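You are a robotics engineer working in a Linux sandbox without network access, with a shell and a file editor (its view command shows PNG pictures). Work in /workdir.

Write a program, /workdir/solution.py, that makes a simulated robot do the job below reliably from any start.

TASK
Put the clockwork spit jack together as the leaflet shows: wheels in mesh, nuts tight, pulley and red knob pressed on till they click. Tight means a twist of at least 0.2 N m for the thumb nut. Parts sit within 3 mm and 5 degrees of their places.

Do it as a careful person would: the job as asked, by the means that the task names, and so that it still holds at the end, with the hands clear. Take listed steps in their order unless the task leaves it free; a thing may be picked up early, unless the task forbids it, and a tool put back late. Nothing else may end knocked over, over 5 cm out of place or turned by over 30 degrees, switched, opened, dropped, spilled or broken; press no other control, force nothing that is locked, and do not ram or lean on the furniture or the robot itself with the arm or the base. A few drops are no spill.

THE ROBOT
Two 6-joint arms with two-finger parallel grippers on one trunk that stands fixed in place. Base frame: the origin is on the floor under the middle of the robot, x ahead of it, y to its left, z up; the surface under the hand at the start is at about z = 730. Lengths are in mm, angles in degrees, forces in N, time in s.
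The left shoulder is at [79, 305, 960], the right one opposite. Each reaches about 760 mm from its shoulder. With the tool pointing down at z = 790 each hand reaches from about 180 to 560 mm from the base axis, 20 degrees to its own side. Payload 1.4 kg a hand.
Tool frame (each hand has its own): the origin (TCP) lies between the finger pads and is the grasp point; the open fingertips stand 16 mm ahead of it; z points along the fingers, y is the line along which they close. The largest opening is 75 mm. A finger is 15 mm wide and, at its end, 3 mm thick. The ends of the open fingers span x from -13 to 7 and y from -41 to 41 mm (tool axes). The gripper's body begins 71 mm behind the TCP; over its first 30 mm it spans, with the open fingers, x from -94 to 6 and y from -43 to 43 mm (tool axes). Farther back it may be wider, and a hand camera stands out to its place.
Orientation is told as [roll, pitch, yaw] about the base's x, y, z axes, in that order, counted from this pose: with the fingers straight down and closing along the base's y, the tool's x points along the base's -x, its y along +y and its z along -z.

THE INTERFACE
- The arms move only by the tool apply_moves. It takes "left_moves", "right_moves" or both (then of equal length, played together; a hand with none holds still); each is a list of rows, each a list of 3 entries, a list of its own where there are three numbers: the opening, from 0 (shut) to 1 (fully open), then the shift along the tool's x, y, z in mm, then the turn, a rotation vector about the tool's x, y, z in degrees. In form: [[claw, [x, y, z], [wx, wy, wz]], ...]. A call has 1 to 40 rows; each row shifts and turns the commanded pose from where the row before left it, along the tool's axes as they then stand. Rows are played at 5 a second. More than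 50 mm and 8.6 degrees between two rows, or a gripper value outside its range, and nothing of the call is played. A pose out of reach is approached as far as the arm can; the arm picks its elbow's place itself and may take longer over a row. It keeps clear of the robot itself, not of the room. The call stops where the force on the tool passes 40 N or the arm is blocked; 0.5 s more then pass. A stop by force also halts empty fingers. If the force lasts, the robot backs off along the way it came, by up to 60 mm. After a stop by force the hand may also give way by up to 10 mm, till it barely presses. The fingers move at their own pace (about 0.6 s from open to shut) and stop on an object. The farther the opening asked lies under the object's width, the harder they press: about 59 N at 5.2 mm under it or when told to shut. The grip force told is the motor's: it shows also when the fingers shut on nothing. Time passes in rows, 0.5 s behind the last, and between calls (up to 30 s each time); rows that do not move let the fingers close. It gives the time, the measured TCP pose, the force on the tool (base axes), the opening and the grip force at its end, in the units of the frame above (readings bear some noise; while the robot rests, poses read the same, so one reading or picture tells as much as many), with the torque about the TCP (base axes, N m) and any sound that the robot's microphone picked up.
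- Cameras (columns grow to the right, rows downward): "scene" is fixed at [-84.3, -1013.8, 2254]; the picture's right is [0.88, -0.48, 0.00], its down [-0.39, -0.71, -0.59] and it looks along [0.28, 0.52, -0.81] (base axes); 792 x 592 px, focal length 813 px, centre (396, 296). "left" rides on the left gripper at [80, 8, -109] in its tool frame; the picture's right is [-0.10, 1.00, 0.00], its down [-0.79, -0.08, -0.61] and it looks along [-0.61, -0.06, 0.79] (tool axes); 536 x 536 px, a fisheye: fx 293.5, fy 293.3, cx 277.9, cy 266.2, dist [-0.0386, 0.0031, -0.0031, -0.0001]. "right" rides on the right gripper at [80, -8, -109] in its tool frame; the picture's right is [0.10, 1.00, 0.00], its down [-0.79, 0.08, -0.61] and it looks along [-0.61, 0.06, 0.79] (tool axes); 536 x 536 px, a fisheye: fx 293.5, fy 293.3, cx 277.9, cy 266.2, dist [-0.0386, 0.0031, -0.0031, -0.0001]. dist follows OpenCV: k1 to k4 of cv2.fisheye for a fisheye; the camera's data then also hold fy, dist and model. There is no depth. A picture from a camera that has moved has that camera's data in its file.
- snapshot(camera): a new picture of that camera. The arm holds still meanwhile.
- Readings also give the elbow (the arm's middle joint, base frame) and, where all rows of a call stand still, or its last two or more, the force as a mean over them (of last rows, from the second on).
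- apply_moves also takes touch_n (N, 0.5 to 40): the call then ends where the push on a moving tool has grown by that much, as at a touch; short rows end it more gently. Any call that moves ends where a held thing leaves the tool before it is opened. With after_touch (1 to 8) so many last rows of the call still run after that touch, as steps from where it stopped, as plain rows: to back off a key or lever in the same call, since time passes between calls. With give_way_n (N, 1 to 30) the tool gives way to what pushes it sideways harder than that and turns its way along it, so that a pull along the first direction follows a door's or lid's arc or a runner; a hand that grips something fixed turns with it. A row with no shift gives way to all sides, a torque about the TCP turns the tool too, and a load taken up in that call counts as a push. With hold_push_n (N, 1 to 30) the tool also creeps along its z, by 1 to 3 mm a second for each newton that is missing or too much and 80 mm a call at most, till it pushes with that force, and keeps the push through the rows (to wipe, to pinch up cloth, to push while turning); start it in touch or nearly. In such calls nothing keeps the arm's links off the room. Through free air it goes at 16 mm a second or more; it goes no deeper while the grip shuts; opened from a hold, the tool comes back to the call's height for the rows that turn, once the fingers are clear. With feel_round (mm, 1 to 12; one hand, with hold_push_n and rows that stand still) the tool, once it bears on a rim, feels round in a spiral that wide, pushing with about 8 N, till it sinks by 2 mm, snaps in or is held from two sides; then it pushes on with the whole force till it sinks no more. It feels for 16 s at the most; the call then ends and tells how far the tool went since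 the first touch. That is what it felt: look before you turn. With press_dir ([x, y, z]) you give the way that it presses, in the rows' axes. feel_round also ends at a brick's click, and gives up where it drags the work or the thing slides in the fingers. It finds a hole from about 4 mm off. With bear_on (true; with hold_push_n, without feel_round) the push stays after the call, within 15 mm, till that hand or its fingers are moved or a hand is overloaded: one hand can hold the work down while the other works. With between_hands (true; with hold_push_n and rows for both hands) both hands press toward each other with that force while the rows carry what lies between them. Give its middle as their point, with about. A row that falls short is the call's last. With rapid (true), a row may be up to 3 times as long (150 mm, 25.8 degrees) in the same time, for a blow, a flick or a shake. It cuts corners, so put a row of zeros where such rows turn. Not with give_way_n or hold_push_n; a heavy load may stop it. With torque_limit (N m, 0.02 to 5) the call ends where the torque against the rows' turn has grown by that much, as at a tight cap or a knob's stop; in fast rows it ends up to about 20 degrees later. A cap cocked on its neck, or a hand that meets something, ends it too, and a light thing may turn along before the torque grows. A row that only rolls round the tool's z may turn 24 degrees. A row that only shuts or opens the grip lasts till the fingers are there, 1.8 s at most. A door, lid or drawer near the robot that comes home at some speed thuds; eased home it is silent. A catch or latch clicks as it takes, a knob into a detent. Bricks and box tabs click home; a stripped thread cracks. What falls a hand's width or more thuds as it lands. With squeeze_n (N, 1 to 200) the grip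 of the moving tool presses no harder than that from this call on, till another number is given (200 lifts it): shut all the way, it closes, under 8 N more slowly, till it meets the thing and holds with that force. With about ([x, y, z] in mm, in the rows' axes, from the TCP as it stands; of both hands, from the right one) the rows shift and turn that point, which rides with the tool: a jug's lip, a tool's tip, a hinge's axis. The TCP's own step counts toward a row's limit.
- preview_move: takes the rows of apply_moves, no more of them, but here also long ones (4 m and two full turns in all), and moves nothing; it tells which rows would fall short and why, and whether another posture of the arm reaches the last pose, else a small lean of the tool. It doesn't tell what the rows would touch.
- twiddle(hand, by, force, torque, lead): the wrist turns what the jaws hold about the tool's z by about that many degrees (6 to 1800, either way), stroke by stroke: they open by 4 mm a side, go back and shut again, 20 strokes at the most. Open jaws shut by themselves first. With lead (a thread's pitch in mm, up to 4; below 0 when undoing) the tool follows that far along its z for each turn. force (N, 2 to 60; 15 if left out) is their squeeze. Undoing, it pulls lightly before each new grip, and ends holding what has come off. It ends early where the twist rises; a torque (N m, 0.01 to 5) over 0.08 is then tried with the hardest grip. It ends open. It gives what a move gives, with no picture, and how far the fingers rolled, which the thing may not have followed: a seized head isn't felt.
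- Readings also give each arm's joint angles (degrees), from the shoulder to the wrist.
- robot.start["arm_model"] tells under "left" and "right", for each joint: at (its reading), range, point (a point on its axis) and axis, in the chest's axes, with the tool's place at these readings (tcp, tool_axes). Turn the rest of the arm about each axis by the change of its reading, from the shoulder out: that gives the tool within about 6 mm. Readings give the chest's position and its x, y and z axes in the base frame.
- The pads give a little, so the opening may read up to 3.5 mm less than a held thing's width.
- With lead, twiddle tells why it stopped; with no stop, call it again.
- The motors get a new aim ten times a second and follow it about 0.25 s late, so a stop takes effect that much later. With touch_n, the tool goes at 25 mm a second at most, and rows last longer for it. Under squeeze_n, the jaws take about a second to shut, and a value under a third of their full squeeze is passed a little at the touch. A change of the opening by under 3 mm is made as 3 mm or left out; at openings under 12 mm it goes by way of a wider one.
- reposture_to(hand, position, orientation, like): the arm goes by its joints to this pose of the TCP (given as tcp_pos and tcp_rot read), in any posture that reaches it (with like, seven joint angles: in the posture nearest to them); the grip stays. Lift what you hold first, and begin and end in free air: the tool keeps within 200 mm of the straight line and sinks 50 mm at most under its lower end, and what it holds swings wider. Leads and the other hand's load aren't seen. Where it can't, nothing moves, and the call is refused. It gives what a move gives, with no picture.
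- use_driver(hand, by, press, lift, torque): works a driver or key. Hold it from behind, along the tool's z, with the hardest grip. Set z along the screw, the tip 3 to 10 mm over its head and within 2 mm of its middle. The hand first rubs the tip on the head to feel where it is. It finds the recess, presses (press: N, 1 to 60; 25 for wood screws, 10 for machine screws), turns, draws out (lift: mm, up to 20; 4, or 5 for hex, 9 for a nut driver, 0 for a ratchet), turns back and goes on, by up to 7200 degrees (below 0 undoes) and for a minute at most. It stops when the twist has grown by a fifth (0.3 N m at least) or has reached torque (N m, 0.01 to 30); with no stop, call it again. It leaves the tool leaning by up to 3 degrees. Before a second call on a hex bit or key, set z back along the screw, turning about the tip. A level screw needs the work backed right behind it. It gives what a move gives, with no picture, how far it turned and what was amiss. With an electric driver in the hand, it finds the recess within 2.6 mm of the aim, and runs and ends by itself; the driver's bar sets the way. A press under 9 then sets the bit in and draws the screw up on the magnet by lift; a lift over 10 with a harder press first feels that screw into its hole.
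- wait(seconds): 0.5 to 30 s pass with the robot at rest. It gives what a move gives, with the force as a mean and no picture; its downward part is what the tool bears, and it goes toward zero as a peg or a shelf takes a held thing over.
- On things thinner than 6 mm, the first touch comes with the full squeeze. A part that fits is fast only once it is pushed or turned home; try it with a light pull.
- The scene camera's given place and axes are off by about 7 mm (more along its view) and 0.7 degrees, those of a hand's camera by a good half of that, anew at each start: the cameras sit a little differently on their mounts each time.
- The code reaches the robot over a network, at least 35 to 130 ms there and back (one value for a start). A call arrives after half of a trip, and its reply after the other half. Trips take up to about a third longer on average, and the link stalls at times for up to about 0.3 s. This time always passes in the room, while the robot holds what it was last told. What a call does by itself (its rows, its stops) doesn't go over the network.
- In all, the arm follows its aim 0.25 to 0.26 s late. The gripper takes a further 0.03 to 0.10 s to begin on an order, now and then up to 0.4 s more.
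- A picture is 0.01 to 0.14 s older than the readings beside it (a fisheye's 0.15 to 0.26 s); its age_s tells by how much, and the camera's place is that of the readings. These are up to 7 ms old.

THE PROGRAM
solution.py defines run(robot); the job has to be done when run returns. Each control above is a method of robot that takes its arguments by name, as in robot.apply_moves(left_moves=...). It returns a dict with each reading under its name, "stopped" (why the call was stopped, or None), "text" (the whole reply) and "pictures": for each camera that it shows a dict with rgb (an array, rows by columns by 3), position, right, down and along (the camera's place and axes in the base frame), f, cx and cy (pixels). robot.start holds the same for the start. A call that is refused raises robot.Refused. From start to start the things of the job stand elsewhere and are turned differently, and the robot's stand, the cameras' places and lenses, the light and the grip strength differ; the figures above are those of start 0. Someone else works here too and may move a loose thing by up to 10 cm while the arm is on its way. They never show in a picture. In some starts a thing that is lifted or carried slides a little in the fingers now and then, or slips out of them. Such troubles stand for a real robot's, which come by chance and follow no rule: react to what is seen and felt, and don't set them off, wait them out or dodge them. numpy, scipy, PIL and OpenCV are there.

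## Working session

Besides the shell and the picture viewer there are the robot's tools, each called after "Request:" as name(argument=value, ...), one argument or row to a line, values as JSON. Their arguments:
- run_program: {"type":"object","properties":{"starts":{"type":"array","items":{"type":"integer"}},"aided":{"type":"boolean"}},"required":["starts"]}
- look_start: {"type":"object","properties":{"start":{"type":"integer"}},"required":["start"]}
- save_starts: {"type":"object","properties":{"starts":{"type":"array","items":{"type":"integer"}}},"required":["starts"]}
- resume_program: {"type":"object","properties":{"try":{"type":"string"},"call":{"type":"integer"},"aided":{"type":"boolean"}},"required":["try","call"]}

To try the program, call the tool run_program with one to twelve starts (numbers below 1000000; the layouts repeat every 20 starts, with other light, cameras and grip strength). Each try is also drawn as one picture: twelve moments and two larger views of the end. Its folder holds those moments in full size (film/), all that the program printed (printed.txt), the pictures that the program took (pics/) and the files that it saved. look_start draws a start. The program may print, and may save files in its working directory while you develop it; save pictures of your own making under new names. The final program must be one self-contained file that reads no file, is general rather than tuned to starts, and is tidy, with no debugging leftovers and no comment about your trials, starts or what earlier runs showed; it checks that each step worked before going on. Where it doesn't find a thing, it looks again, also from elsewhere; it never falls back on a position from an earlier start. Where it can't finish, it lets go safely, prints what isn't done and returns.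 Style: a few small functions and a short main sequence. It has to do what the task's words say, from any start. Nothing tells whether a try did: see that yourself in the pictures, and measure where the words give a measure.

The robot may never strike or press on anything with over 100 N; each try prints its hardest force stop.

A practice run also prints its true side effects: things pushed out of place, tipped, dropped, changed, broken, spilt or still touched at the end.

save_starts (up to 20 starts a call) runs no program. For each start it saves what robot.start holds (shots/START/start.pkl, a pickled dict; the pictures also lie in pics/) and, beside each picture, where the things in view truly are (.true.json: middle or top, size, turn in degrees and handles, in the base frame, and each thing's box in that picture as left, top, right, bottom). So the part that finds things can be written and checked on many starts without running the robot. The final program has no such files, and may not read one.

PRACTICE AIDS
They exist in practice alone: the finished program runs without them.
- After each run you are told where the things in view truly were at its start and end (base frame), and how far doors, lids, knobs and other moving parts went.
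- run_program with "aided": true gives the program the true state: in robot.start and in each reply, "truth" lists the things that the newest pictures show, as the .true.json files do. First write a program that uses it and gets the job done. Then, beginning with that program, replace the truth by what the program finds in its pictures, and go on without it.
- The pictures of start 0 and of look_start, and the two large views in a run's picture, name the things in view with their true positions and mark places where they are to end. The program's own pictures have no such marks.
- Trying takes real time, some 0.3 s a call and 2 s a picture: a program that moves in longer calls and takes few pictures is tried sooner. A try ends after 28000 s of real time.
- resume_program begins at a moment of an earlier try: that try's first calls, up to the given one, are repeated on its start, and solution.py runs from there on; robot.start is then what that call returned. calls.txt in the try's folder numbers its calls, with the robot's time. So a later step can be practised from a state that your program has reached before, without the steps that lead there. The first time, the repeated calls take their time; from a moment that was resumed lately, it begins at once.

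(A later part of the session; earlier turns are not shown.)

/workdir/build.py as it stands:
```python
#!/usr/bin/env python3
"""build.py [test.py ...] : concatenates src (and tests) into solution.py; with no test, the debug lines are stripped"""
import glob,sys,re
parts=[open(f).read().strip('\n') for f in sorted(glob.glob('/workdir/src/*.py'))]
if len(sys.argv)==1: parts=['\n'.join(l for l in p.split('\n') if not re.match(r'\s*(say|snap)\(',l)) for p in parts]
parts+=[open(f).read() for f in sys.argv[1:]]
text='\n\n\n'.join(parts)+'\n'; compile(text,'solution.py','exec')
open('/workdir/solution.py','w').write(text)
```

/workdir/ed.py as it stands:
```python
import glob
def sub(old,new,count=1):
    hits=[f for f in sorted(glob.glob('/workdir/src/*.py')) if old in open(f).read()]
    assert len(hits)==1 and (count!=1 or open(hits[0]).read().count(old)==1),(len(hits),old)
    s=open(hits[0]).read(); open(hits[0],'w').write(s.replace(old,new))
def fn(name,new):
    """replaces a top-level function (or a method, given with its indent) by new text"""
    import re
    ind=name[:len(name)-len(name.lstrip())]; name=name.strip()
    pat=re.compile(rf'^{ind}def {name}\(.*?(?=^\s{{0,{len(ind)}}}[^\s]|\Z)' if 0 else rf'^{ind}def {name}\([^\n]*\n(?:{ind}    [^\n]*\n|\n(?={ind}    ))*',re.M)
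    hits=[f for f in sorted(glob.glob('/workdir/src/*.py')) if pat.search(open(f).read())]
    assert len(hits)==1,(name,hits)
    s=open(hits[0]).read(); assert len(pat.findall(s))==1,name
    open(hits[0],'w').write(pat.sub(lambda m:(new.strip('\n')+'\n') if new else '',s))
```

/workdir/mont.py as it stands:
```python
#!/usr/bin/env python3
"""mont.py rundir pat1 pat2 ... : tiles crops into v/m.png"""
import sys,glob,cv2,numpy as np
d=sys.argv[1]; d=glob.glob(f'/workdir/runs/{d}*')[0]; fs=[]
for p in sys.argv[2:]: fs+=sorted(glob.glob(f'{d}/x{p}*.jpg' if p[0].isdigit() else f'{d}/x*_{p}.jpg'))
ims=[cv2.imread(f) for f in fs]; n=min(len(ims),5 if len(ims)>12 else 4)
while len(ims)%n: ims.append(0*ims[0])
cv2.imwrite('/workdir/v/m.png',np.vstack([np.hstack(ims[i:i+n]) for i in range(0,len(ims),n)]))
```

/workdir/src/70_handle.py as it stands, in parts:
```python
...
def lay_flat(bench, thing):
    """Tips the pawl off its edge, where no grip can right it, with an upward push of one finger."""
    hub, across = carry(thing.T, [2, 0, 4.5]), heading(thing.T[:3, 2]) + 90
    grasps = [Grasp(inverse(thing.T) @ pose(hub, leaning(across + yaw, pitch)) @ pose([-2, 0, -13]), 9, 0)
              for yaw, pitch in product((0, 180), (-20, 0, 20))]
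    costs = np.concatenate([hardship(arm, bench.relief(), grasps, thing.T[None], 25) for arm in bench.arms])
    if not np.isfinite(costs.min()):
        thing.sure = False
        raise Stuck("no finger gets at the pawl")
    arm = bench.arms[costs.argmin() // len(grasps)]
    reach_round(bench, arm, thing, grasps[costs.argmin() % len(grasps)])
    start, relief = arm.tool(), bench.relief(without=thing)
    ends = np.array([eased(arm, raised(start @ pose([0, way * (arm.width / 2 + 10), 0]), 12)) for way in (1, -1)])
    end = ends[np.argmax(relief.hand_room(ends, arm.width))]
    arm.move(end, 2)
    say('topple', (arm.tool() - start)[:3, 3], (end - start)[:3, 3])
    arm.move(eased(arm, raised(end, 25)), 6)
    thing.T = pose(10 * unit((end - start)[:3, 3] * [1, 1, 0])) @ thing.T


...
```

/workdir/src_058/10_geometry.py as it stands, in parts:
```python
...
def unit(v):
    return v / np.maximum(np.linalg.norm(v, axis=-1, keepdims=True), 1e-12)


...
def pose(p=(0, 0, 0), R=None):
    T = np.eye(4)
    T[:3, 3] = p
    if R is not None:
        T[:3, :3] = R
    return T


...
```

```bash
cd /workdir; awk -F'[][]' '$2>=145' runs/060_start94/log.txt | grep -v "anchor" | cut -c1-170 | sed -n 1,95p
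```

```text
[145] l 4  [505.2, -132.0, 784.5] F [0.3, -0.2, 0.1] M [0.03, 0.01, 0.0] w 11.6 54.4 
[146] ## in hand (0.4, 42, array([-0.2, -0.1,  0. ,  0.1, -0. ,  0.4])) (0.44, 57, array([-1.6, -0.1,  0.6,  0. , -5.8,  0.5])) 
[147] l 2  [505.3, -130.2, 771.9] F [-1.2, 0.7, 1.6] M [0.06, 0.01, -0.03] w 11.6 54.5 
[148] l 4  [504.3, -132.0, 761.4] F [-2.2, 3.3, 1.2] M [0.03, -0.02, -0.03] w 11.6 54.0 
[149] l 3  [507.3, -132.7, 760.9] F [0.1, -1.1, 2.1] M [0.03, 0.04, 0.03] w 11.6 53.9 
[149] ## down [ 0.6  0.1 -7.2 -0.5 -0.4  0. ] [ 0.1 -1.1  2.1]
[150] l 1  [506.5, -134.4, 761.9] F [-0.2, 1.4, -0.3] M [-0.02, -0.03, -0.05] w 11.6 53.8 
[151] l 1  [506.7, -135.2, 762.3] F [2.6, -1.8, 0.9] M [0.02, -0.01, 0.0] w 26.7 0.2 
[152] l 7  [508.3, -134.4, 804.4] F [1.0, 0.5, -0.7] M [-0.03, -0.03, -0.03] w 26.7 0.3 
[154] l 40  [445.4, 399.5, 912.8] F [-0.9, 0.1, -1.2] M [0.04, -0.04, -0.02] w 26.7 0.0 
[155] l 17  [295.4, 477.4, 929.6] F [1.5, 0.2, 0.5] M [0.05, -0.06, 0.06] w 26.7 0.1 
[157] r 40  [481.9, -231.0, 884.5] F [-4.6, -2.1, -1.3] M [0.07, -0.02, -0.01] w 75.1 0.1 
[158] r 21  [475.6, -84.0, 804.1] F [-0.4, -0.6, 1.5] M [0.01, 0.05, -0.04] w 75.1 0.0 
[161] r 40  [534.4, -133.1, 837.3] F [-2.7, -0.8, -0.7] M [0.01, -0.01, 0.02] w 75.1 0.1 
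[164] r 21  [538.7, -131.0, 837.5] F [-3.9, -0.3, -0.1] M [-0.03, 0.02, 0.0] w 75.1 0.1 
[167] r 22  [503.0, -108.0, 834.8] F [2.8, 0.9, -1.3] M [0.03, 0.04, -0.01] w 75.1 0.1 
[168] ## inspect pawl 35 ((25.555379387076457, 101.7003648099879), 87)
[170] r 21  [512.8, -143.7, 794.7] F [1.7, 0.6, -0.1] M [-0.02, -0.03, 0.0] w 23.0 0.1 
[171] ## approach pawl right 29 [-1.9 -2.4 -0.3 -0.9  0.4 -1.5] 9 [ 1.9 13.1  5.1] [-0.1 -1.  -0. ]
[171] ## way in [0. 0. 0.]
[172] r 2  [507.7, -141.4, 781.7] F [-0.7, 0.0, 0.6] M [0.0, 0.02, 0.06] w 23.0 0.1 
[173] r 2  [510.1, -143.6, 779.8] F [-0.4, 0.4, -0.4] M [-0.04, 0.02, 0.01] w 23.0 0.0 
[174] r 3  [509.3, -144.5, 767.7] F [-1.9, -1.3, 1.3] M [-0.01, -0.03, -0.06] w 23.0 0.1 
[175] r 2  [509.1, -144.9, 768.7] F [-1.7, -0.9, 0.7] M [0.0, 0.0, -0.02] w 23.0 0.0 
[176] r 2  [510.9, -143.7, 768.9] F [-0.6, 0.4, 0.0] M [-0.04, 0.0, 0.02] w 23.0 0.1 
[176] ## at [-0.   0.2  0.1] [ 0.  -0.  -0.1 -0.2 -0.   0.1]
[177] r 13  [490.9, -130.0, 782.1] F [2.7, -0.1, -1.0] M [-0.04, 0.02, 0.03] w 23.0 0.1 
[177] ## topple [-18.6  11.4  12.7] [-18.9  10.3  12. ]
[178] r 5  [490.4, -133.1, 807.3] F [0.7, 0.2, -1.3] M [0.01, -0.04, 0.03] w 23.0 0.2 
[180] r 40  [500.9, -142.8, 864.2] F [-1.0, -0.2, -0.2] M [-0.03, 0.0, 0.03] w 75.1 0.1 
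[181] r 12  [509.8, -141.1, 779.4] F [-0.9, -0.8, -0.1] M [0.0, 0.04, 0.0] w 75.1 0.0 
[184] r 25  [514.0, -142.9, 824.7] F [1.7, 1.5, -0.4] M [0.01, 0.02, -0.01] w 75.1 0.0 
[187] r 20  [517.8, -146.7, 818.6] F [-2.4, 1.0, -0.2] M [-0.01, 0.02, -0.03] w 75.1 0.1 
[190] r 21  [483.6, -122.1, 817.5] F [2.9, 0.1, -1.2] M [0.02, 0.03, -0.03] w 75.1 0.0 
[191] ## inspect pawl 18 ((8.594656770825406, 174.39571374895658), 87)
[193] r 17  [510.1, -142.3, 794.1] F [2.0, 1.3, -0.8] M [-0.03, 0.03, 0.02] w 23.0 0.0 
[194] ## approach pawl right 32 [-2.9 -2.7  0.1  0.3  0.6 -0.1] 9 [  1.4 -13.1   5.1] [-0.1  1.  -0. ]
[194] ## way in [0. 0. 0.]
[195] r 2  [509.0, -144.4, 784.8] F [1.3, 0.7, -0.3] M [-0.04, 0.02, -0.03] w 23.0 0.0 
[196] r 2  [505.6, -142.0, 779.6] F [2.3, -0.3, 1.0] M [-0.01, 0.01, -0.03] w 23.0 0.0 
[197] r 3  [503.7, -141.5, 767.5] F [0.0, 0.2, 0.2] M [0.02, 0.04, -0.02] w 23.0 0.0 
[198] r 2  [506.9, -144.5, 769.3] F [1.0, 1.0, -1.0] M [0.02, 0.0, 0.01] w 23.0 0.1 
[198] ## at [1.3 0.1 0.6] [ 0.  -0.1 -0.2  0.1  0.   0. ]
[199] r 13  [486.9, -129.7, 782.7] F [1.7, 0.1, -0.8] M [-0.02, 0.04, 0.01] w 23.0 0.1 
[199] ## topple [-17.9  11.7  13.6] [-18.5  11.   12.3]
[200] r 4  [486.7, -132.8, 806.4] F [0.4, 0.3, -1.1] M [-0.04, -0.01, 0.03] w 23.0 0.1 
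[202] r 40  [497.0, -141.8, 863.8] F [-6.0, -1.1, -0.6] M [-0.02, -0.03, 0.01] w 75.1 0.0 
[203] r 12  [509.3, -139.9, 782.0] F [-0.6, 0.7, 0.6] M [0.02, 0.04, 0.04] w 75.1 0.0 
[206] r 25  [510.0, -142.9, 824.1] F [1.3, 0.5, 0.0] M [-0.01, 0.04, -0.04] w 75.1 0.0 
[209] r 20  [514.9, -146.6, 818.8] F [-2.7, -0.3, -0.1] M [0.03, -0.04, -0.01] w 75.1 0.0 
[212] r 21  [480.7, -121.1, 817.8] F [4.4, 1.5, -0.6] M [-0.04, 0.03, -0.02] w 75.1 0.1 
[213] ## inspect pawl 38 ((4.9022198254399205, 87.91896030325535), 0)
[213] ## plan pawl 0 cost 2.1 11.4 49
[215] r 25  [495.9, -129.9, 792.5] F [-0.7, 0.2, 1.4] M [-0.01, 0.01, -0.02] w 26.2 0.0 
[216] ## approach pawl right 25 [-2.2  0.2 -0.1 -0.   0.   0.3] 12 [ 1.6 -0.  19.4] [-0.3  0.  -0.9]
[216] ## way in [0. 0. 0.]
[217] r 2  [494.4, -131.2, 782.0] F [0.8, 0.8, 1.6] M [-0.01, 0.03, -0.06] w 26.2 0.1 
[218] r 4  [491.5, -131.0, 766.5] F [-1.8, -0.4, 1.6] M [0.03, 0.05, -0.03] w 26.2 0.0 
[219] r 2  [494.4, -129.0, 768.9] F [0.8, 0.7, -1.4] M [-0.05, 0.04, 0.03] w 26.2 0.1 
[219] ## at [0.3 0.8 0.7] [-0.1 -0.2  0.  -0.  -0.1 -0.1]
[220] r 1 {'squeeze_n': 60} [494.6, -129.1, 769.1] F [2.1, 0.0, 0.0] M [0.0, 0.04, 0.01] w 11.6 54.4 
[221] r 4  [492.4, -130.3, 787.5] F [-0.5, -0.5, -2.3] M [0.02, -0.01, 0.0] w 11.6 53.9 
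[222] ## in hand (0.36, 66, array([-0.7,  0.1, -0.4,  0. , -0.2,  0.1])) (0.37, 67, array([ 0.7,  0.1, -2.5, -0. ,  0.4, -0. ])) 
[222] ## next False 12.4 15
[224] r 29  [517.1, -122.9, 797.4] F [1.5, 0.4, -0.8] M [-0.03, 0.03, 0.06] w 11.6 54.7 
[225] ## in hand (0.38, 88, array([ 0.1,  0. , -0. ,  0.1,  0.1, -0.2])) (0.41, 89, array([ 0.1,  0. , -0.1,  0.1, -0. , -0. ])) 
[226] r 3  [517.3, -124.4, 781.9] F [0.6, 0.3, 0.2] M [0.0, 0.04, 0.0] w 11.6 53.8 
[227] r 5  [516.6, -126.3, 775.5] F [-0.8, 0.4, 3.8] M [-0.02, 0.11, -0.01] w 11.6 54.2 
[227] ## down [-2.7 -1.3 -0.9 -0.5  0.6  0.3] [-0.8  0.4  3.8]
[228] r 1  [517.0, -126.1, 777.1] F [-0.7, -0.5, 0.8] M [0.04, 0.01, 0.0] w 11.6 54.0 
[229] r 1  [517.0, -126.2, 776.8] F [-1.3, 0.7, -0.2] M [0.0, 0.01, -0.01] w 26.7 0.1 
[230] r 5  [516.2, -127.2, 801.5] F [0.3, -1.0, -0.7] M [-0.03, -0.03, -0.01] w 26.7 0.1 
[232] r 29  [533.9, -163.6, 803.4] F [-2.1, -0.2, 0.0] M [-0.03, -0.04, 0.01] w 74.5 0.1 
[235] r 11  [532.8, -127.3, 831.2] F [1.7, 0.7, -1.7] M [0.01, 0.03, -0.01] w 74.5 0.0 
[238] r 20  [534.7, -133.7, 822.2] F [-3.6, -1.0, 0.3] M [0.01, -0.02, -0.02] w 74.5 0.1 
[241] r 30  [500.4, -107.9, 819.9] F [0.3, -0.2, 0.6] M [0.0, 0.07, 0.02] w 74.5 0.0 
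[242] ## inspect pawl 54 ((4.249582107662422, 15.03875440026942), 0)
[242] ## plan pawl 0 cost 4.7 1.6 1
[244] r 40  [356.1, -454.9, 930.4] F [2.4, -0.8, 0.5] M [0.01, 0.03, 0.04] w 74.5 0.1 
[245] r 8  [321.9, -475.2, 934.5] F [1.1, -0.7, 0.5] M [0.0, 0.0, 0.05] w 74.5 0.1 
[247] l 40  [572.5, 57.0, 874.1] F [-4.3, 2.2, 0.1] M [0.03, 0.02, -0.03] w 26.7 0.1 
[248] l 21  [511.3, -142.9, 783.3] F [-0.6, 0.8, 0.3] M [0.02, 0.05, -0.05] w 26.7 0.1 
[249] ## approach pawl left 0 False 12 [ 9.1 -0.  17.5] [-0.8  0.  -0.6]
[251] l 40  [472.7, 376.4, 914.0] F [3.7, 0.0, 0.8] M [0.0, 0.0, 0.03] w 26.7 0.2 
[252] l 20  [295.7, 476.7, 930.8] F [1.3, -0.2, 0.0] M [0.02, 0.0, 0.0] w 26.7 0.0 
```

```bash
cd /workdir; cat > _e.py <<'E'
from ed import *
sub("way * (arm.width / 2 + 10), 0]), 12))","way * (arm.width / 2 + 16), 0]), 10))")
sub("thing.T = pose(10 * unit((end - start)[:3, 3] * [1, 1, 0])) @ thing.T","thing.T = pose(15 * unit((end - start)[:3, 3] * [1, 1, 0])) @ thing.T")
E
python3 _e.py; python3 mont.py 060_start94 0168 0171 0191 0194 0213 0242 0249
```

```text
(no output)
```

View /workdir/v/m.png

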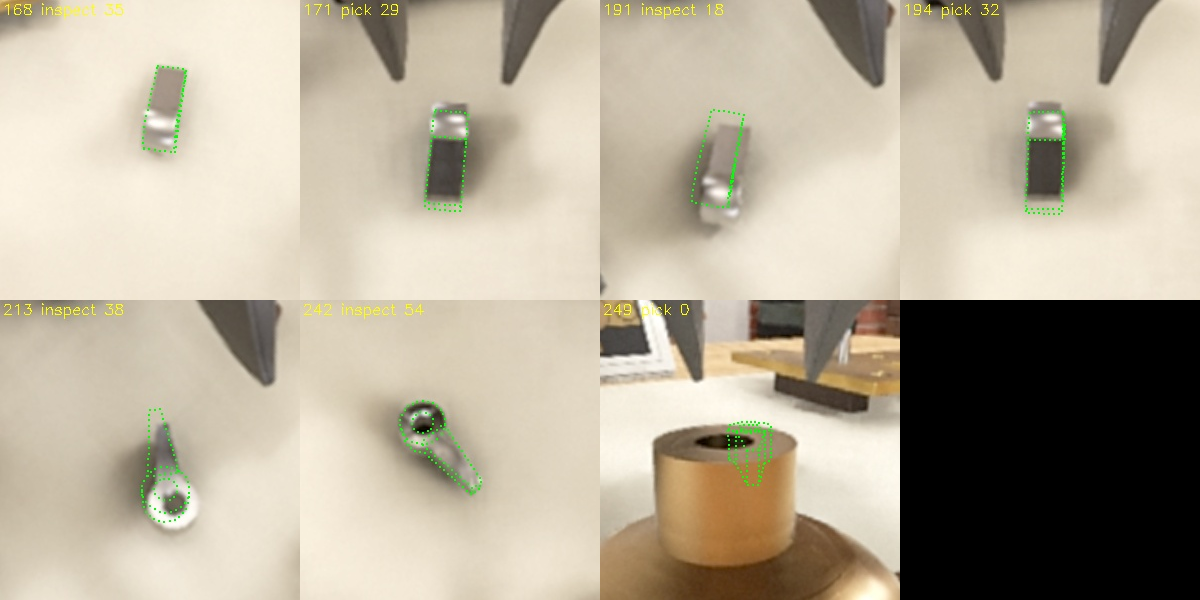

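```bash
cd /workdir; python3 build.py && python3 lint.py; cp -r src src_061; cp solution.py solution_061.txt; diff solution_058.txt solution.py
```

```text
lines 2173 longest [140, 140, 140, 140, 140] over 140: 0 longest fn [(21, 'play'), (24, 'tap_in'), (25, 'get_bearings'), (27, 'calibrate'), (27, 'route'), (30, 'screw_down')]
1681,1682c1681,1682
< def pick(bench, arm, thing, grasp):
<     """Takes a part up and sees how it lies in the fingers."""
---
> def reach_round(bench, arm, thing, grasp):
>     """Brings the open fingers down on either side of a part."""
1685,1686d1684
<     if thing is bench.frame or footing(bench.frame.T, thing.middle) > 0:
<         thing.origin = thing.T
1691a1690,1696
> 
> 
> def pick(bench, arm, thing, grasp):
>     """Takes a part up and sees how it lies in the fingers."""
>     reach_round(bench, arm, thing, grasp)
>     if thing is bench.frame or footing(bench.frame.T, thing.middle) > 0:
>         thing.origin = thing.T
1703a1709,1727
> def lay_flat(bench, thing):
>     """Tips the pawl off its edge, where no grip can right it, with an upward push of one finger."""
>     hub, across = carry(thing.T, [2, 0, 4.5]), heading(thing.T[:3, 2]) + 90
>     grasps = [Grasp(inverse(thing.T) @ pose(hub, leaning(across + yaw, pitch)) @ pose([-2, 0, -13]), 9, 0)
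>               for yaw, pitch in product((0, 180), (-20, 0, 20))]
>     costs = np.concatenate([hardship(arm, bench.relief(), grasps, thing.T[None], 25) for arm in bench.arms])
>     if not np.isfinite(costs.min()):
>         thing.sure = False
>         raise Stuck("no finger gets at the pawl")
>     arm = bench.arms[costs.argmin() // len(grasps)]
>     reach_round(bench, arm, thing, grasps[costs.argmin() % len(grasps)])
>     start, relief = arm.tool(), bench.relief(without=thing)
>     ends = np.array([eased(arm, raised(start @ pose([0, way * (arm.width / 2 + 16), 0]), 10)) for way in (1, -1)])
>     end = ends[np.argmax(relief.hand_room(ends, arm.width))]
>     arm.move(end, 2)
>     arm.move(eased(arm, raised(end, 25)), 6)
>     thing.T = pose(15 * unit((end - start)[:3, 3] * [1, 1, 0])) @ thing.T
> 
> 
1749a1774,1776
>         if thing.kind is pawl and abs(thing.T[2, 2]) < 0.35:
>             lay_flat(bench, thing)
>             continue
2066a2094,2101
> def set_aside(bench, thing):
>     """Stands a part upright on a free spot."""
>     stops = list(rests(bench, thing, free_spots(bench, thing), False))
>     aside = Stop(np.concatenate([stop.poses for stop in stops]), np.concatenate([stop.extra for stop in stops]), 25, False)
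>     arm = fetch(bench, lambda: thing, aside)
>     put_down(bench, arm, next_stop(bench, arm, [aside])[1])
> 
> 
2071,2074c2106
<         stops = list(rests(bench, thing, free_spots(bench, thing), False))
<         aside = Stop(np.concatenate([stop.poses for stop in stops]), np.concatenate([stop.extra for stop in stops]), 25, False)
<         arm = fetch(bench, lambda: thing, aside)
<         put_down(bench, arm, next_stop(bench, arm, [aside])[1])
---
>         set_aside(bench, thing)
2092a2125,2131
> def stand_key_up(bench):
>     """Rights a lying key by way of the bridge, which has to be done before the pawl is there for the fingers to brush."""
>     for thing in bench.loose:
>         if thing.kind is key and not upright(thing.T, 40):
>             set_aside(bench, thing)
> 
> 
2122a2162,2163
>             if to_do[0].kind is pawl:
>                 persist(bench, stand_key_up)
```

Request:
run_program(
  starts=[214,215,216,217,218,219],
)

```text
start 214: the program ran to its end; ended at 2602 s after 1257 calls; force stops 0; side effects: none; picture: runs/061_start214/film.png
truly, at the start (base frame, mm): jack frame middle [556.0, 27.0, 790.0], turned -90.0 degrees; spring barrel middle [539.0, 205.0, 769.0], turned -90.0 degrees; large wheel middle [591.0, 310.0, 777.0], turned -24.0 degrees; small wheel middle [488.0, 308.0, 769.0], turned 19.0 degrees; fan fly middle [491.0, 477.0, 758.0], turned -32.0 degrees; steel pillar middle [414.0, 474.0, 758.0], turned 72.0 degrees; steel pillar middle [459.0, 120.0, 770.0], turned 137.0 degrees; steel pillar middle [478.0, 171.0, 770.0], turned -120.0 degrees; brass bridge middle [584.0, -299.0, 776.0], turned -90.0 degrees; ratchet middle [571.0, 425.0, 746.0], turned 56.0 degrees; steel pawl middle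 [437.0, 43.0, 746.0], turned -155.0 degrees; winding key middle [440.0, -449.0, 736.0], turned 20.0 degrees; bronze bell middle [449.0, -98.0, 757.0], turned 9.0 degrees; thumb nut middle [493.0, -222.0, 749.0], turned -136.0 degrees; thumb nut middle [404.0, -221.0, 737.0], turned -1.0 degrees; thumb nut middle [457.0, -362.0, 749.0], turned -105.0 degrees
truly, at the end (base frame, mm): jack frame middle [324.0, 11.0, 778.0], turned -90.0 degrees; spring barrel middle [324.0, 64.0, 771.0], turned -119.0 degrees; large wheel middle [333.0, 24.0, 779.0], turned -93.0 degrees; small wheel middle [317.0, -7.0, 770.0], turned -71.0 degrees; steel pillar middle [324.0, -79.0, 771.0], turned -59.0 degrees; steel pillar middle [364.0, 99.0, 771.0], turned 113.0 degrees; brass bridge middle [324.0, 10.0, 821.0], turned -90.0 degrees; ratchet middle [324.0, 64.0, 808.0], turned -89.0 degrees; steel pawl middle [313.0, 84.0, 808.0], turned -116.0 degrees; winding key middle [324.0, 64.0, 834.0], turned -90.0 degrees; bronze bell middle [324.0, -33.0, 823.0], turned 37.0 degrees; thumb nut middle [284.0, 99.0, 811.0], turned -43.0 degrees; thumb nut middle [364.0, 99.0, 811.0], turned 22.0 degrees; thumb nut middle [324.0, -79.0, 811.0], turned -114.0 degrees; boxwood pulley middle [333.0, 24.0, 812.0], turned 137.0 degrees; bell knob middle [324.0, -33.0, 846.0], turned 160.0 degrees
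Trying again, as the small wheel isn't where it was.
Trying again, as the small wheel isn't where it was.

start 215: the program ran to its end; ended at 2129 s after 935 calls; force stops 0; side effects: none; picture: runs/061_start215/film.png
truly, at the start (base frame, mm): jack frame middle [565.0, 8.0, 790.0], turned 85.0 degrees; spring barrel middle [595.0, 195.0, 769.0], turned -5.0 degrees; large wheel middle [519.0, 297.0, 777.0], turned -90.0 degrees; small wheel middle [597.0, 472.0, 757.0], turned 24.0 degrees; fan fly middle [521.0, 229.0, 769.0], turned -141.0 degrees; steel pillar middle [603.0, 304.0, 770.0], turned -62.0 degrees; steel pillar middle [530.0, 147.0, 770.0], turned -8.0 degrees; steel pillar middle [598.0, 410.0, 770.0], turned 179.0 degrees; brass bridge middle [584.0, -299.0, 776.0], turned -90.0 degrees; ratchet middle [444.0, 64.0, 746.0], turned -165.0 degrees; steel pawl middle [436.0, 249.0, 746.0], turned 82.0 degrees; winding key middle [406.0, -249.0, 751.0], turned 7.0 degrees; bronze bell middle [516.0, -143.0, 757.0], turned -90.0 degrees; thumb nut middle [482.0, -275.0, 749.0], turned 53.0 degrees; thumb nut middle [408.0, -20.0, 740.0], turned 75.0 degrees; thumb nut middle [490.0, -381.0, 749.0], turned -147.0 degrees
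truly, at the end (base frame, mm): jack frame middle [289.0, 8.0, 778.0], turned 89.0 degrees; spring barrel middle [288.0, -45.0, 771.0], turned -48.0 degrees; large wheel middle [280.0, -5.0, 779.0], turned -162.0 degrees; fan fly middle [285.0, 55.0, 771.0], turned 104.0 degrees; steel pillar middle [327.0, -81.0, 771.0], turned -117.0 degrees; steel pillar middle [248.0, -79.0, 771.0], turned -50.0 degrees; brass bridge middle [290.0, 9.0, 821.0], turned 88.0 degrees; ratchet middle [288.0, -45.0, 808.0], turned 177.0 degrees; steel pawl middle [299.0, -65.0, 808.0], turned 63.0 degrees; winding key middle [288.0, -45.0, 834.0], turned 90.0 degrees; bronze bell middle [291.0, 52.0, 823.0], turned -52.0 degrees; thumb nut middle [247.0, -79.0, 811.0], turned 143.0 degrees; thumb nut middle [327.0, -81.0, 811.0], turned 126.0 degrees; thumb nut middle [292.0, 98.0, 811.0], turned -150.0 degrees; boxwood pulley middle [280.0, -5.0, 812.0], turned 76.0 degrees; bell knob middle [291.0, 52.0, 846.0], turned 28.0 degrees
Trying again, as the thumb nut isn't where it was.
Trying again, as the thumb nut isn't where it was.

start 216: the program ran to its end; ended at 2823 s after 1259 calls; force stops 0; side effects: none; picture: runs/061_start216/film.png
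truly, at the start (base frame, mm): jack frame middle [554.0, -10.0, 790.0], turned 4.0 degrees; spring barrel middle [535.0, 111.0, 769.0], turned -17.0 degrees; large wheel middle [629.0, 278.0, 777.0], turned -13.0 degrees; small wheel middle [464.0, 244.0, 769.0], turned -175.0 degrees; fan fly middle [569.0, 402.0, 769.0], turned 35.0 degrees; steel pillar middle [410.0, 351.0, 758.0], turned 72.0 degrees; steel pillar middle [585.0, 338.0, 770.0], turned 123.0 degrees; steel pillar middle [603.0, 201.0, 770.0], turned -26.0 degrees; brass bridge middle [584.0, -349.0, 776.0], turned -90.0 degrees; ratchet middle [530.0, 270.0, 746.0], turned 97.0 degrees; steel pawl middle [496.0, 360.0, 746.0], turned -32.0 degrees; winding key middle [408.0, -264.0, 751.0], turned -89.0 degrees; bronze bell middle [491.0, -157.0, 757.0], turned 82.0 degrees; thumb nut middle [498.0, -289.0, 749.0], turned -111.0 degrees; thumb nut middle [489.0, -482.0, 743.0], turned -3.0 degrees; thumb nut middle [404.0, -174.0, 743.0], turned -90.0 degrees
truly, at the end (base frame, mm): jack frame middle [311.0, -8.0, 778.0], turned -90.0 degrees; spring barrel middle [311.0, 45.0, 771.0], turned -16.0 degrees; large wheel middle [320.0, 5.0, 779.0], turned -90.0 degrees; fan fly middle [316.0, -54.0, 771.0], turned -60.0 degrees; steel pillar middle [351.0, 81.0, 771.0], turned 25.0 degrees; steel pillar middle [312.0, -98.0, 771.0], turned 54.0 degrees; steel pillar middle [271.0, 80.0, 771.0], turned -105.0 degrees; brass bridge middle [311.0, -9.0, 821.0], turned -90.0 degrees; ratchet middle [311.0, 45.0, 808.0], turned 1.0 degrees; steel pawl middle [300.0, 65.0, 808.0], turned -115.0 degrees; winding key middle [311.0, 45.0, 834.0], turned -89.0 degrees; bronze bell middle [311.0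, -52.0, 823.0], turned 104.0 degrees; thumb nut middle [271.0, 80.0, 811.0], turned 13.0 degrees; thumb nut middle [311.0, -98.0, 811.0], turned 99.0 degrees; thumb nut middle [351.0, 80.0, 811.0], turned -91.0 degrees; bell knob middle [311.0, -52.0, 846.0], turned 84.0 degrees
Trying again, as the bridge doesn't sit right.
Trying again, as the pulley has slipped out of the fingers.
Trying again, as the pulley isn't on its peg.

start 217: the program ran to its end; ended at 2325 s after 1079 calls; force stops 0; side effects: none; picture: runs/061_start217/film.png
truly, at the start (base frame, mm): jack frame middle [556.0, 177.0, 790.0], turned -90.0 degrees; spring barrel middle [588.0, 355.0, 769.0], turned 13.0 degrees; large wheel middle [431.0, 624.0, 766.0], turned 70.0 degrees; small wheel middle [576.0, 563.0, 769.0], turned 13.0 degrees; fan fly middle [434.0, 268.0, 769.0], turned -5.0 degrees; steel pillar middle [631.0, 466.0, 770.0], turned -162.0 degrees; steel pillar middle [424.0, 550.0, 770.0], turned 151.0 degrees; steel pillar middle [492.0, 584.0, 770.0], turned 161.0 degrees; brass bridge middle [584.0, -149.0, 776.0], turned -90.0 degrees; ratchet middle [441.0, 421.0, 746.0], turned 156.0 degrees; steel pawl middle [504.0, 328.0, 746.0], turned -142.0 degrees; winding key middle [499.0, -49.0, 763.0], turned -132.0 degrees; bronze bell middle [433.0, 174.0, 757.0], turned -123.0 degrees; thumb nut middle [409.0, -25.0, 742.0], turned 16.0 degrees; thumb nut middle [404.0, -100.0, 737.0], turned -71.0 degrees; thumb nut middle [454.0, -218.0, 749.0], turned 12.0 degrees
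truly, at the end (base frame, mm): jack frame middle [285.0, 0.0, 778.0], turned -90.0 degrees; spring barrel middle [285.0, 52.0, 771.0], turned -89.0 degrees; large wheel middle [295.0, 13.0, 779.0], turned -29.0 degrees; small wheel middle [278.0, -18.0, 770.0], turned -140.0 degrees; steel pillar middle [285.0, -90.0, 771.0], turned 20.0 degrees; brass bridge middle [285.0, -1.0, 821.0], turned -91.0 degrees; ratchet middle [286.0, 53.0, 808.0], turned 1.0 degrees; steel pawl middle [274.0, 73.0, 808.0], turned -116.0 degrees; winding key middle [285.0, 53.0, 834.0], turned -90.0 degrees; bronze bell middle [285.0, -44.0, 823.0], turned -163.0 degrees; thumb nut middle [246.0, 88.0, 811.0], turned 117.0 degrees; thumb nut middle [326.0, 87.0, 811.0], turned -87.0 degrees; thumb nut middle [285.0, -90.0, 811.0], turned 32.0 degrees; boxwood pulley middle [295.0, 13.0, 812.0], turned -158.0 degrees; bell knob middle [285.0, -44.0, 846.0], turned -10.0 degrees; cream parts board middle [544.0, 175.0, 743.0], turned -90.0 degrees

start 218: the program ran to its end; ended at 2306 s after 1160 calls; force stops 0; side effects: none; picture: runs/061_start218/film.png
truly, at the start (base frame, mm): jack frame middle [556.0, -73.0, 790.0], turned -90.0 degrees; spring barrel middle [598.0, 121.0, 769.0], turned -154.0 degrees; large wheel middle [607.0, 221.0, 777.0], turned -147.0 degrees; small wheel middle [497.0, 73.0, 769.0], turned -86.0 degrees; fan fly middle [577.0, 338.0, 769.0], turned -33.0 degrees; steel pillar middle [536.0, 287.0, 770.0], turned -84.0 degrees; steel pillar middle [551.0, 380.0, 758.0], turned 100.0 degrees; steel pillar middle [501.0, 336.0, 770.0], turned -118.0 degrees; brass bridge middle [584.0, -399.0, 776.0], turned -90.0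 degrees; ratchet middle [429.0, 114.0, 746.0], turned -42.0 degrees; steel pawl middle [462.0, -142.0, 746.0], turned -113.0 degrees; winding key middle [455.0, -545.0, 736.0], turned 179.0 degrees; bronze bell middle [516.0, -243.0, 757.0], turned -90.0 degrees; thumb nut middle [458.0, -277.0, 752.0], turned -149.0 degrees; thumb nut middle [453.0, -408.0, 749.0], turned -178.0 degrees; thumb nut middle [446.0, -341.0, 749.0], turned -90.0 degrees
truly, at the end (base frame, mm): jack frame middle [300.0, -21.0, 778.0], turned -89.0 degrees; spring barrel middle [299.0, 32.0, 771.0], turned 150.0 degrees; large wheel middle [309.0, -7.0, 779.0], turned 158.0 degrees; small wheel middle [294.0, -39.0, 770.0], turned -152.0 degrees; fan fly middle [306.0, -67.0, 771.0], turned -59.0 degrees; steel pillar middle [338.0, 68.0, 771.0], turned -130.0 degrees; steel pillar middle [302.0, -110.0, 771.0], turned 54.0 degrees; steel pillar middle [258.0, 67.0, 771.0], turned 137.0 degrees; brass bridge middle [300.0, -21.0, 821.0], turned -89.0 degrees; ratchet middle [299.0, 32.0, 808.0], turned -88.0 degrees; steel pawl middle [287.0, 52.0, 808.0], turned -115.0 degrees; winding key middle [299.0, 32.0, 834.0], turned -90.0 degrees; bronze bell middle [301.0, -65.0, 823.0], turned -57.0 degrees; thumb nut middle [338.0, 68.0, 811.0], turned 88.0 degrees; thumb nut middle [302.0, -111.0, 811.0], turned -135.0 degrees; thumb nut middle [258.0, 66.0, 811.0], turned 30.0 degrees

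start 219: the program ran to its end; ended at 2334 s after 1098 calls; force stops 0; side effects: none; picture: runs/061_start219/film.png
truly, at the start (base frame, mm): jack frame middle [556.0, -23.0, 790.0], turned -90.0 degrees; spring barrel middle [539.0, 155.0, 769.0], turned -90.0 degrees; large wheel middle [466.0, 368.0, 777.0], turned -92.0 degrees; small wheel middle [576.0, 326.0, 769.0], turned -116.0 degrees; fan fly middle [597.0, 402.0, 769.0], turned 36.0 degrees; steel pillar middle [602.0, 202.0, 770.0], turned -91.0 degrees; steel pillar middle [456.0, 218.0, 770.0], turned 143.0 degrees; steel pillar middle [475.0, 426.0, 758.0], turned 175.0 degrees; brass bridge middle [584.0, -349.0, 776.0], turned -90.0 degrees; ratchet middle [442.0, 163.0, 746.0], turned 137.0 degrees; steel pawl middle [432.0, 33.0, 746.0], turned -44.0 degrees; winding key middle [461.0, -450.0, 763.0], turned 155.0 degrees; bronze bell middle [478.0, -347.0, 757.0], turned -98.0 degrees; thumb nut middle [428.0, -226.0, 749.0], turned 2.0 degrees; thumb nut middle [423.0, -129.0, 749.0], turned 166.0 degrees; thumb nut middle [409.0, -28.0, 742.0], turned 136.0 degrees
truly, at the end (base frame, mm): jack frame middle [291.0, -2.0, 778.0], turned -91.0 degrees; spring barrel middle [292.0, 51.0, 771.0], turned -103.0 degrees; large wheel middle [300.0, 11.0, 779.0], turned -145.0 degrees; small wheel middle [283.0, -20.0, 770.0], turned 125.0 degrees; fan fly middle [295.0, -48.0, 771.0], turned -61.0 degrees; steel pillar middle [253.0, 88.0, 771.0], turned -172.0 degrees; steel pillar middle [333.0, 86.0, 771.0], turned 112.0 degrees; steel pillar middle [289.0, -91.0, 771.0], turned 104.0 degrees; brass bridge middle [291.0, -2.0, 821.0], turned -91.0 degrees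; ratchet middle [292.0, 51.0, 808.0], turned 89.0 degrees; steel pawl middle [282.0, 72.0, 808.0], turned -115.0 degrees; winding key middle [292.0, 51.0, 834.0], turned -91.0 degrees; bronze bell middle [290.0, -45.0, 823.0], turned -40.0 degrees; thumb nut middle [289.0, -92.0, 811.0], turned 88.0 degrees; thumb nut middle [253.0, 87.0, 811.0], turned 170.0 degrees; thumb nut middle [333.0, 86.0, 811.0], turned -119.0 degrees
Trying again, as the large wheel has slipped out of the fingers.
Trying again, as the fingers don't get round the bridge.
```

View /workdir/runs/061_start216/film.png

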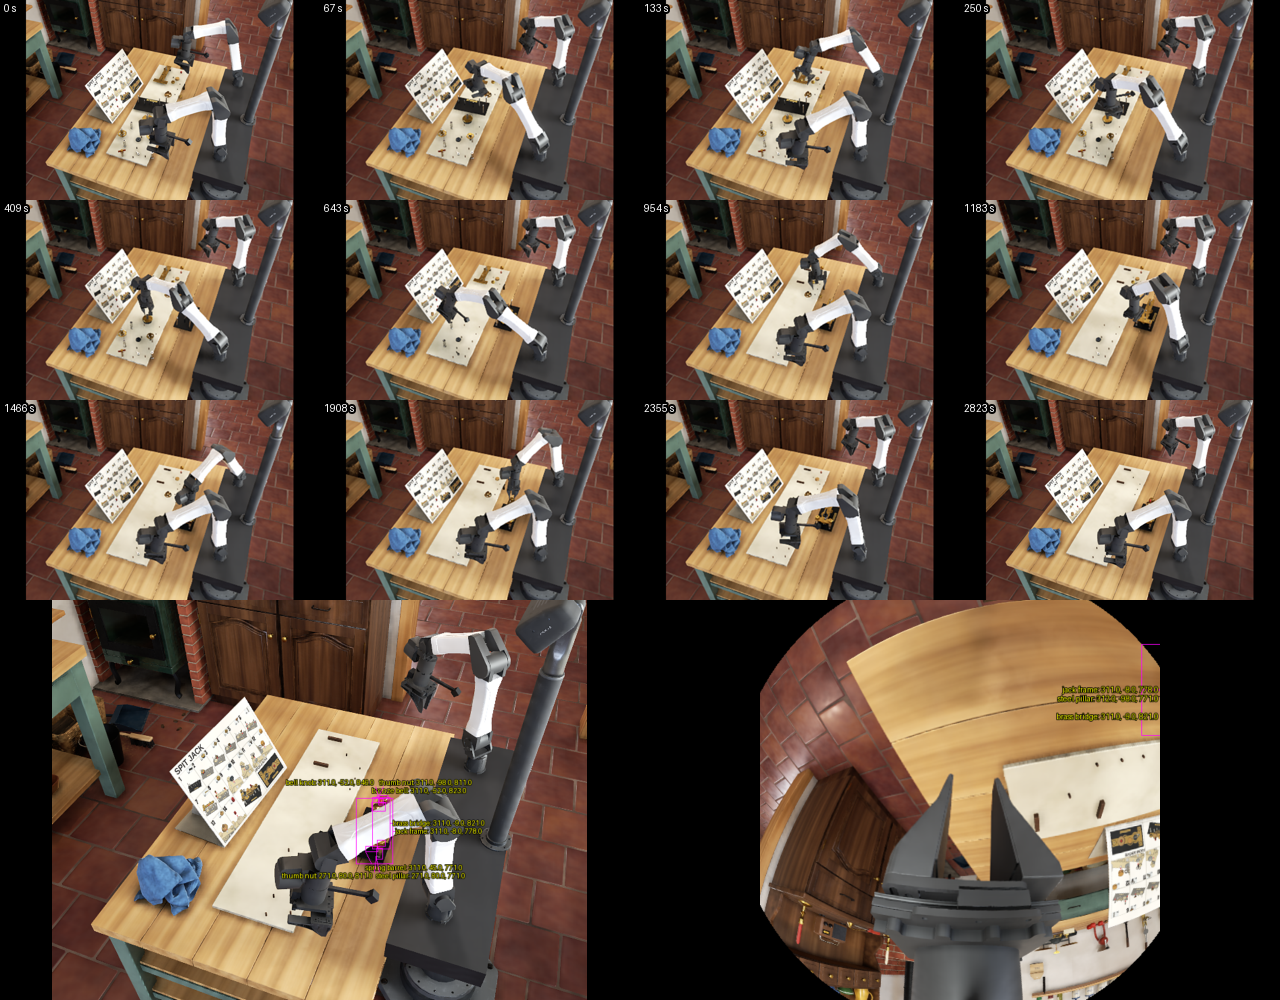

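```bash
cd /workdir; ls runs/061_start216/film; cat > _z.py <<'E'
import cv2,json,numpy as np,glob,os,sys
out=[]
for d in sorted(glob.glob(f'runs/{sys.argv[1]}_*')):
    fs=sorted(glob.glob(d+'/pics/*.png'),key=lambda f:int(os.path.basename(f).split('_')[0]))
    im=cv2.resize(cv2.imread(fs[-1])[40:400,90:450],(540,540),interpolation=cv2.INTER_CUBIC); cv2.putText(im,d[5:]+' '+os.path.basename(fs[-1]),(3,18),0,.6,(0,255,255),2); out.append(im)
while len(out)%3: out.append(out[0]*0)
cv2.imwrite('v/z.png',np.vstack([np.hstack(out[i:i+3]) for i in range(0,len(out),3)]))
E
python3 _z.py 061
```

```text
00_0s.png
01_67s.png
02_133s.png
03_250s.png
04_409s.png
05_643s.png
06_954s.png
07_1183s.png
08_1466s.png
09_1908s.png
10_2355s.png
11_2823s.png
```

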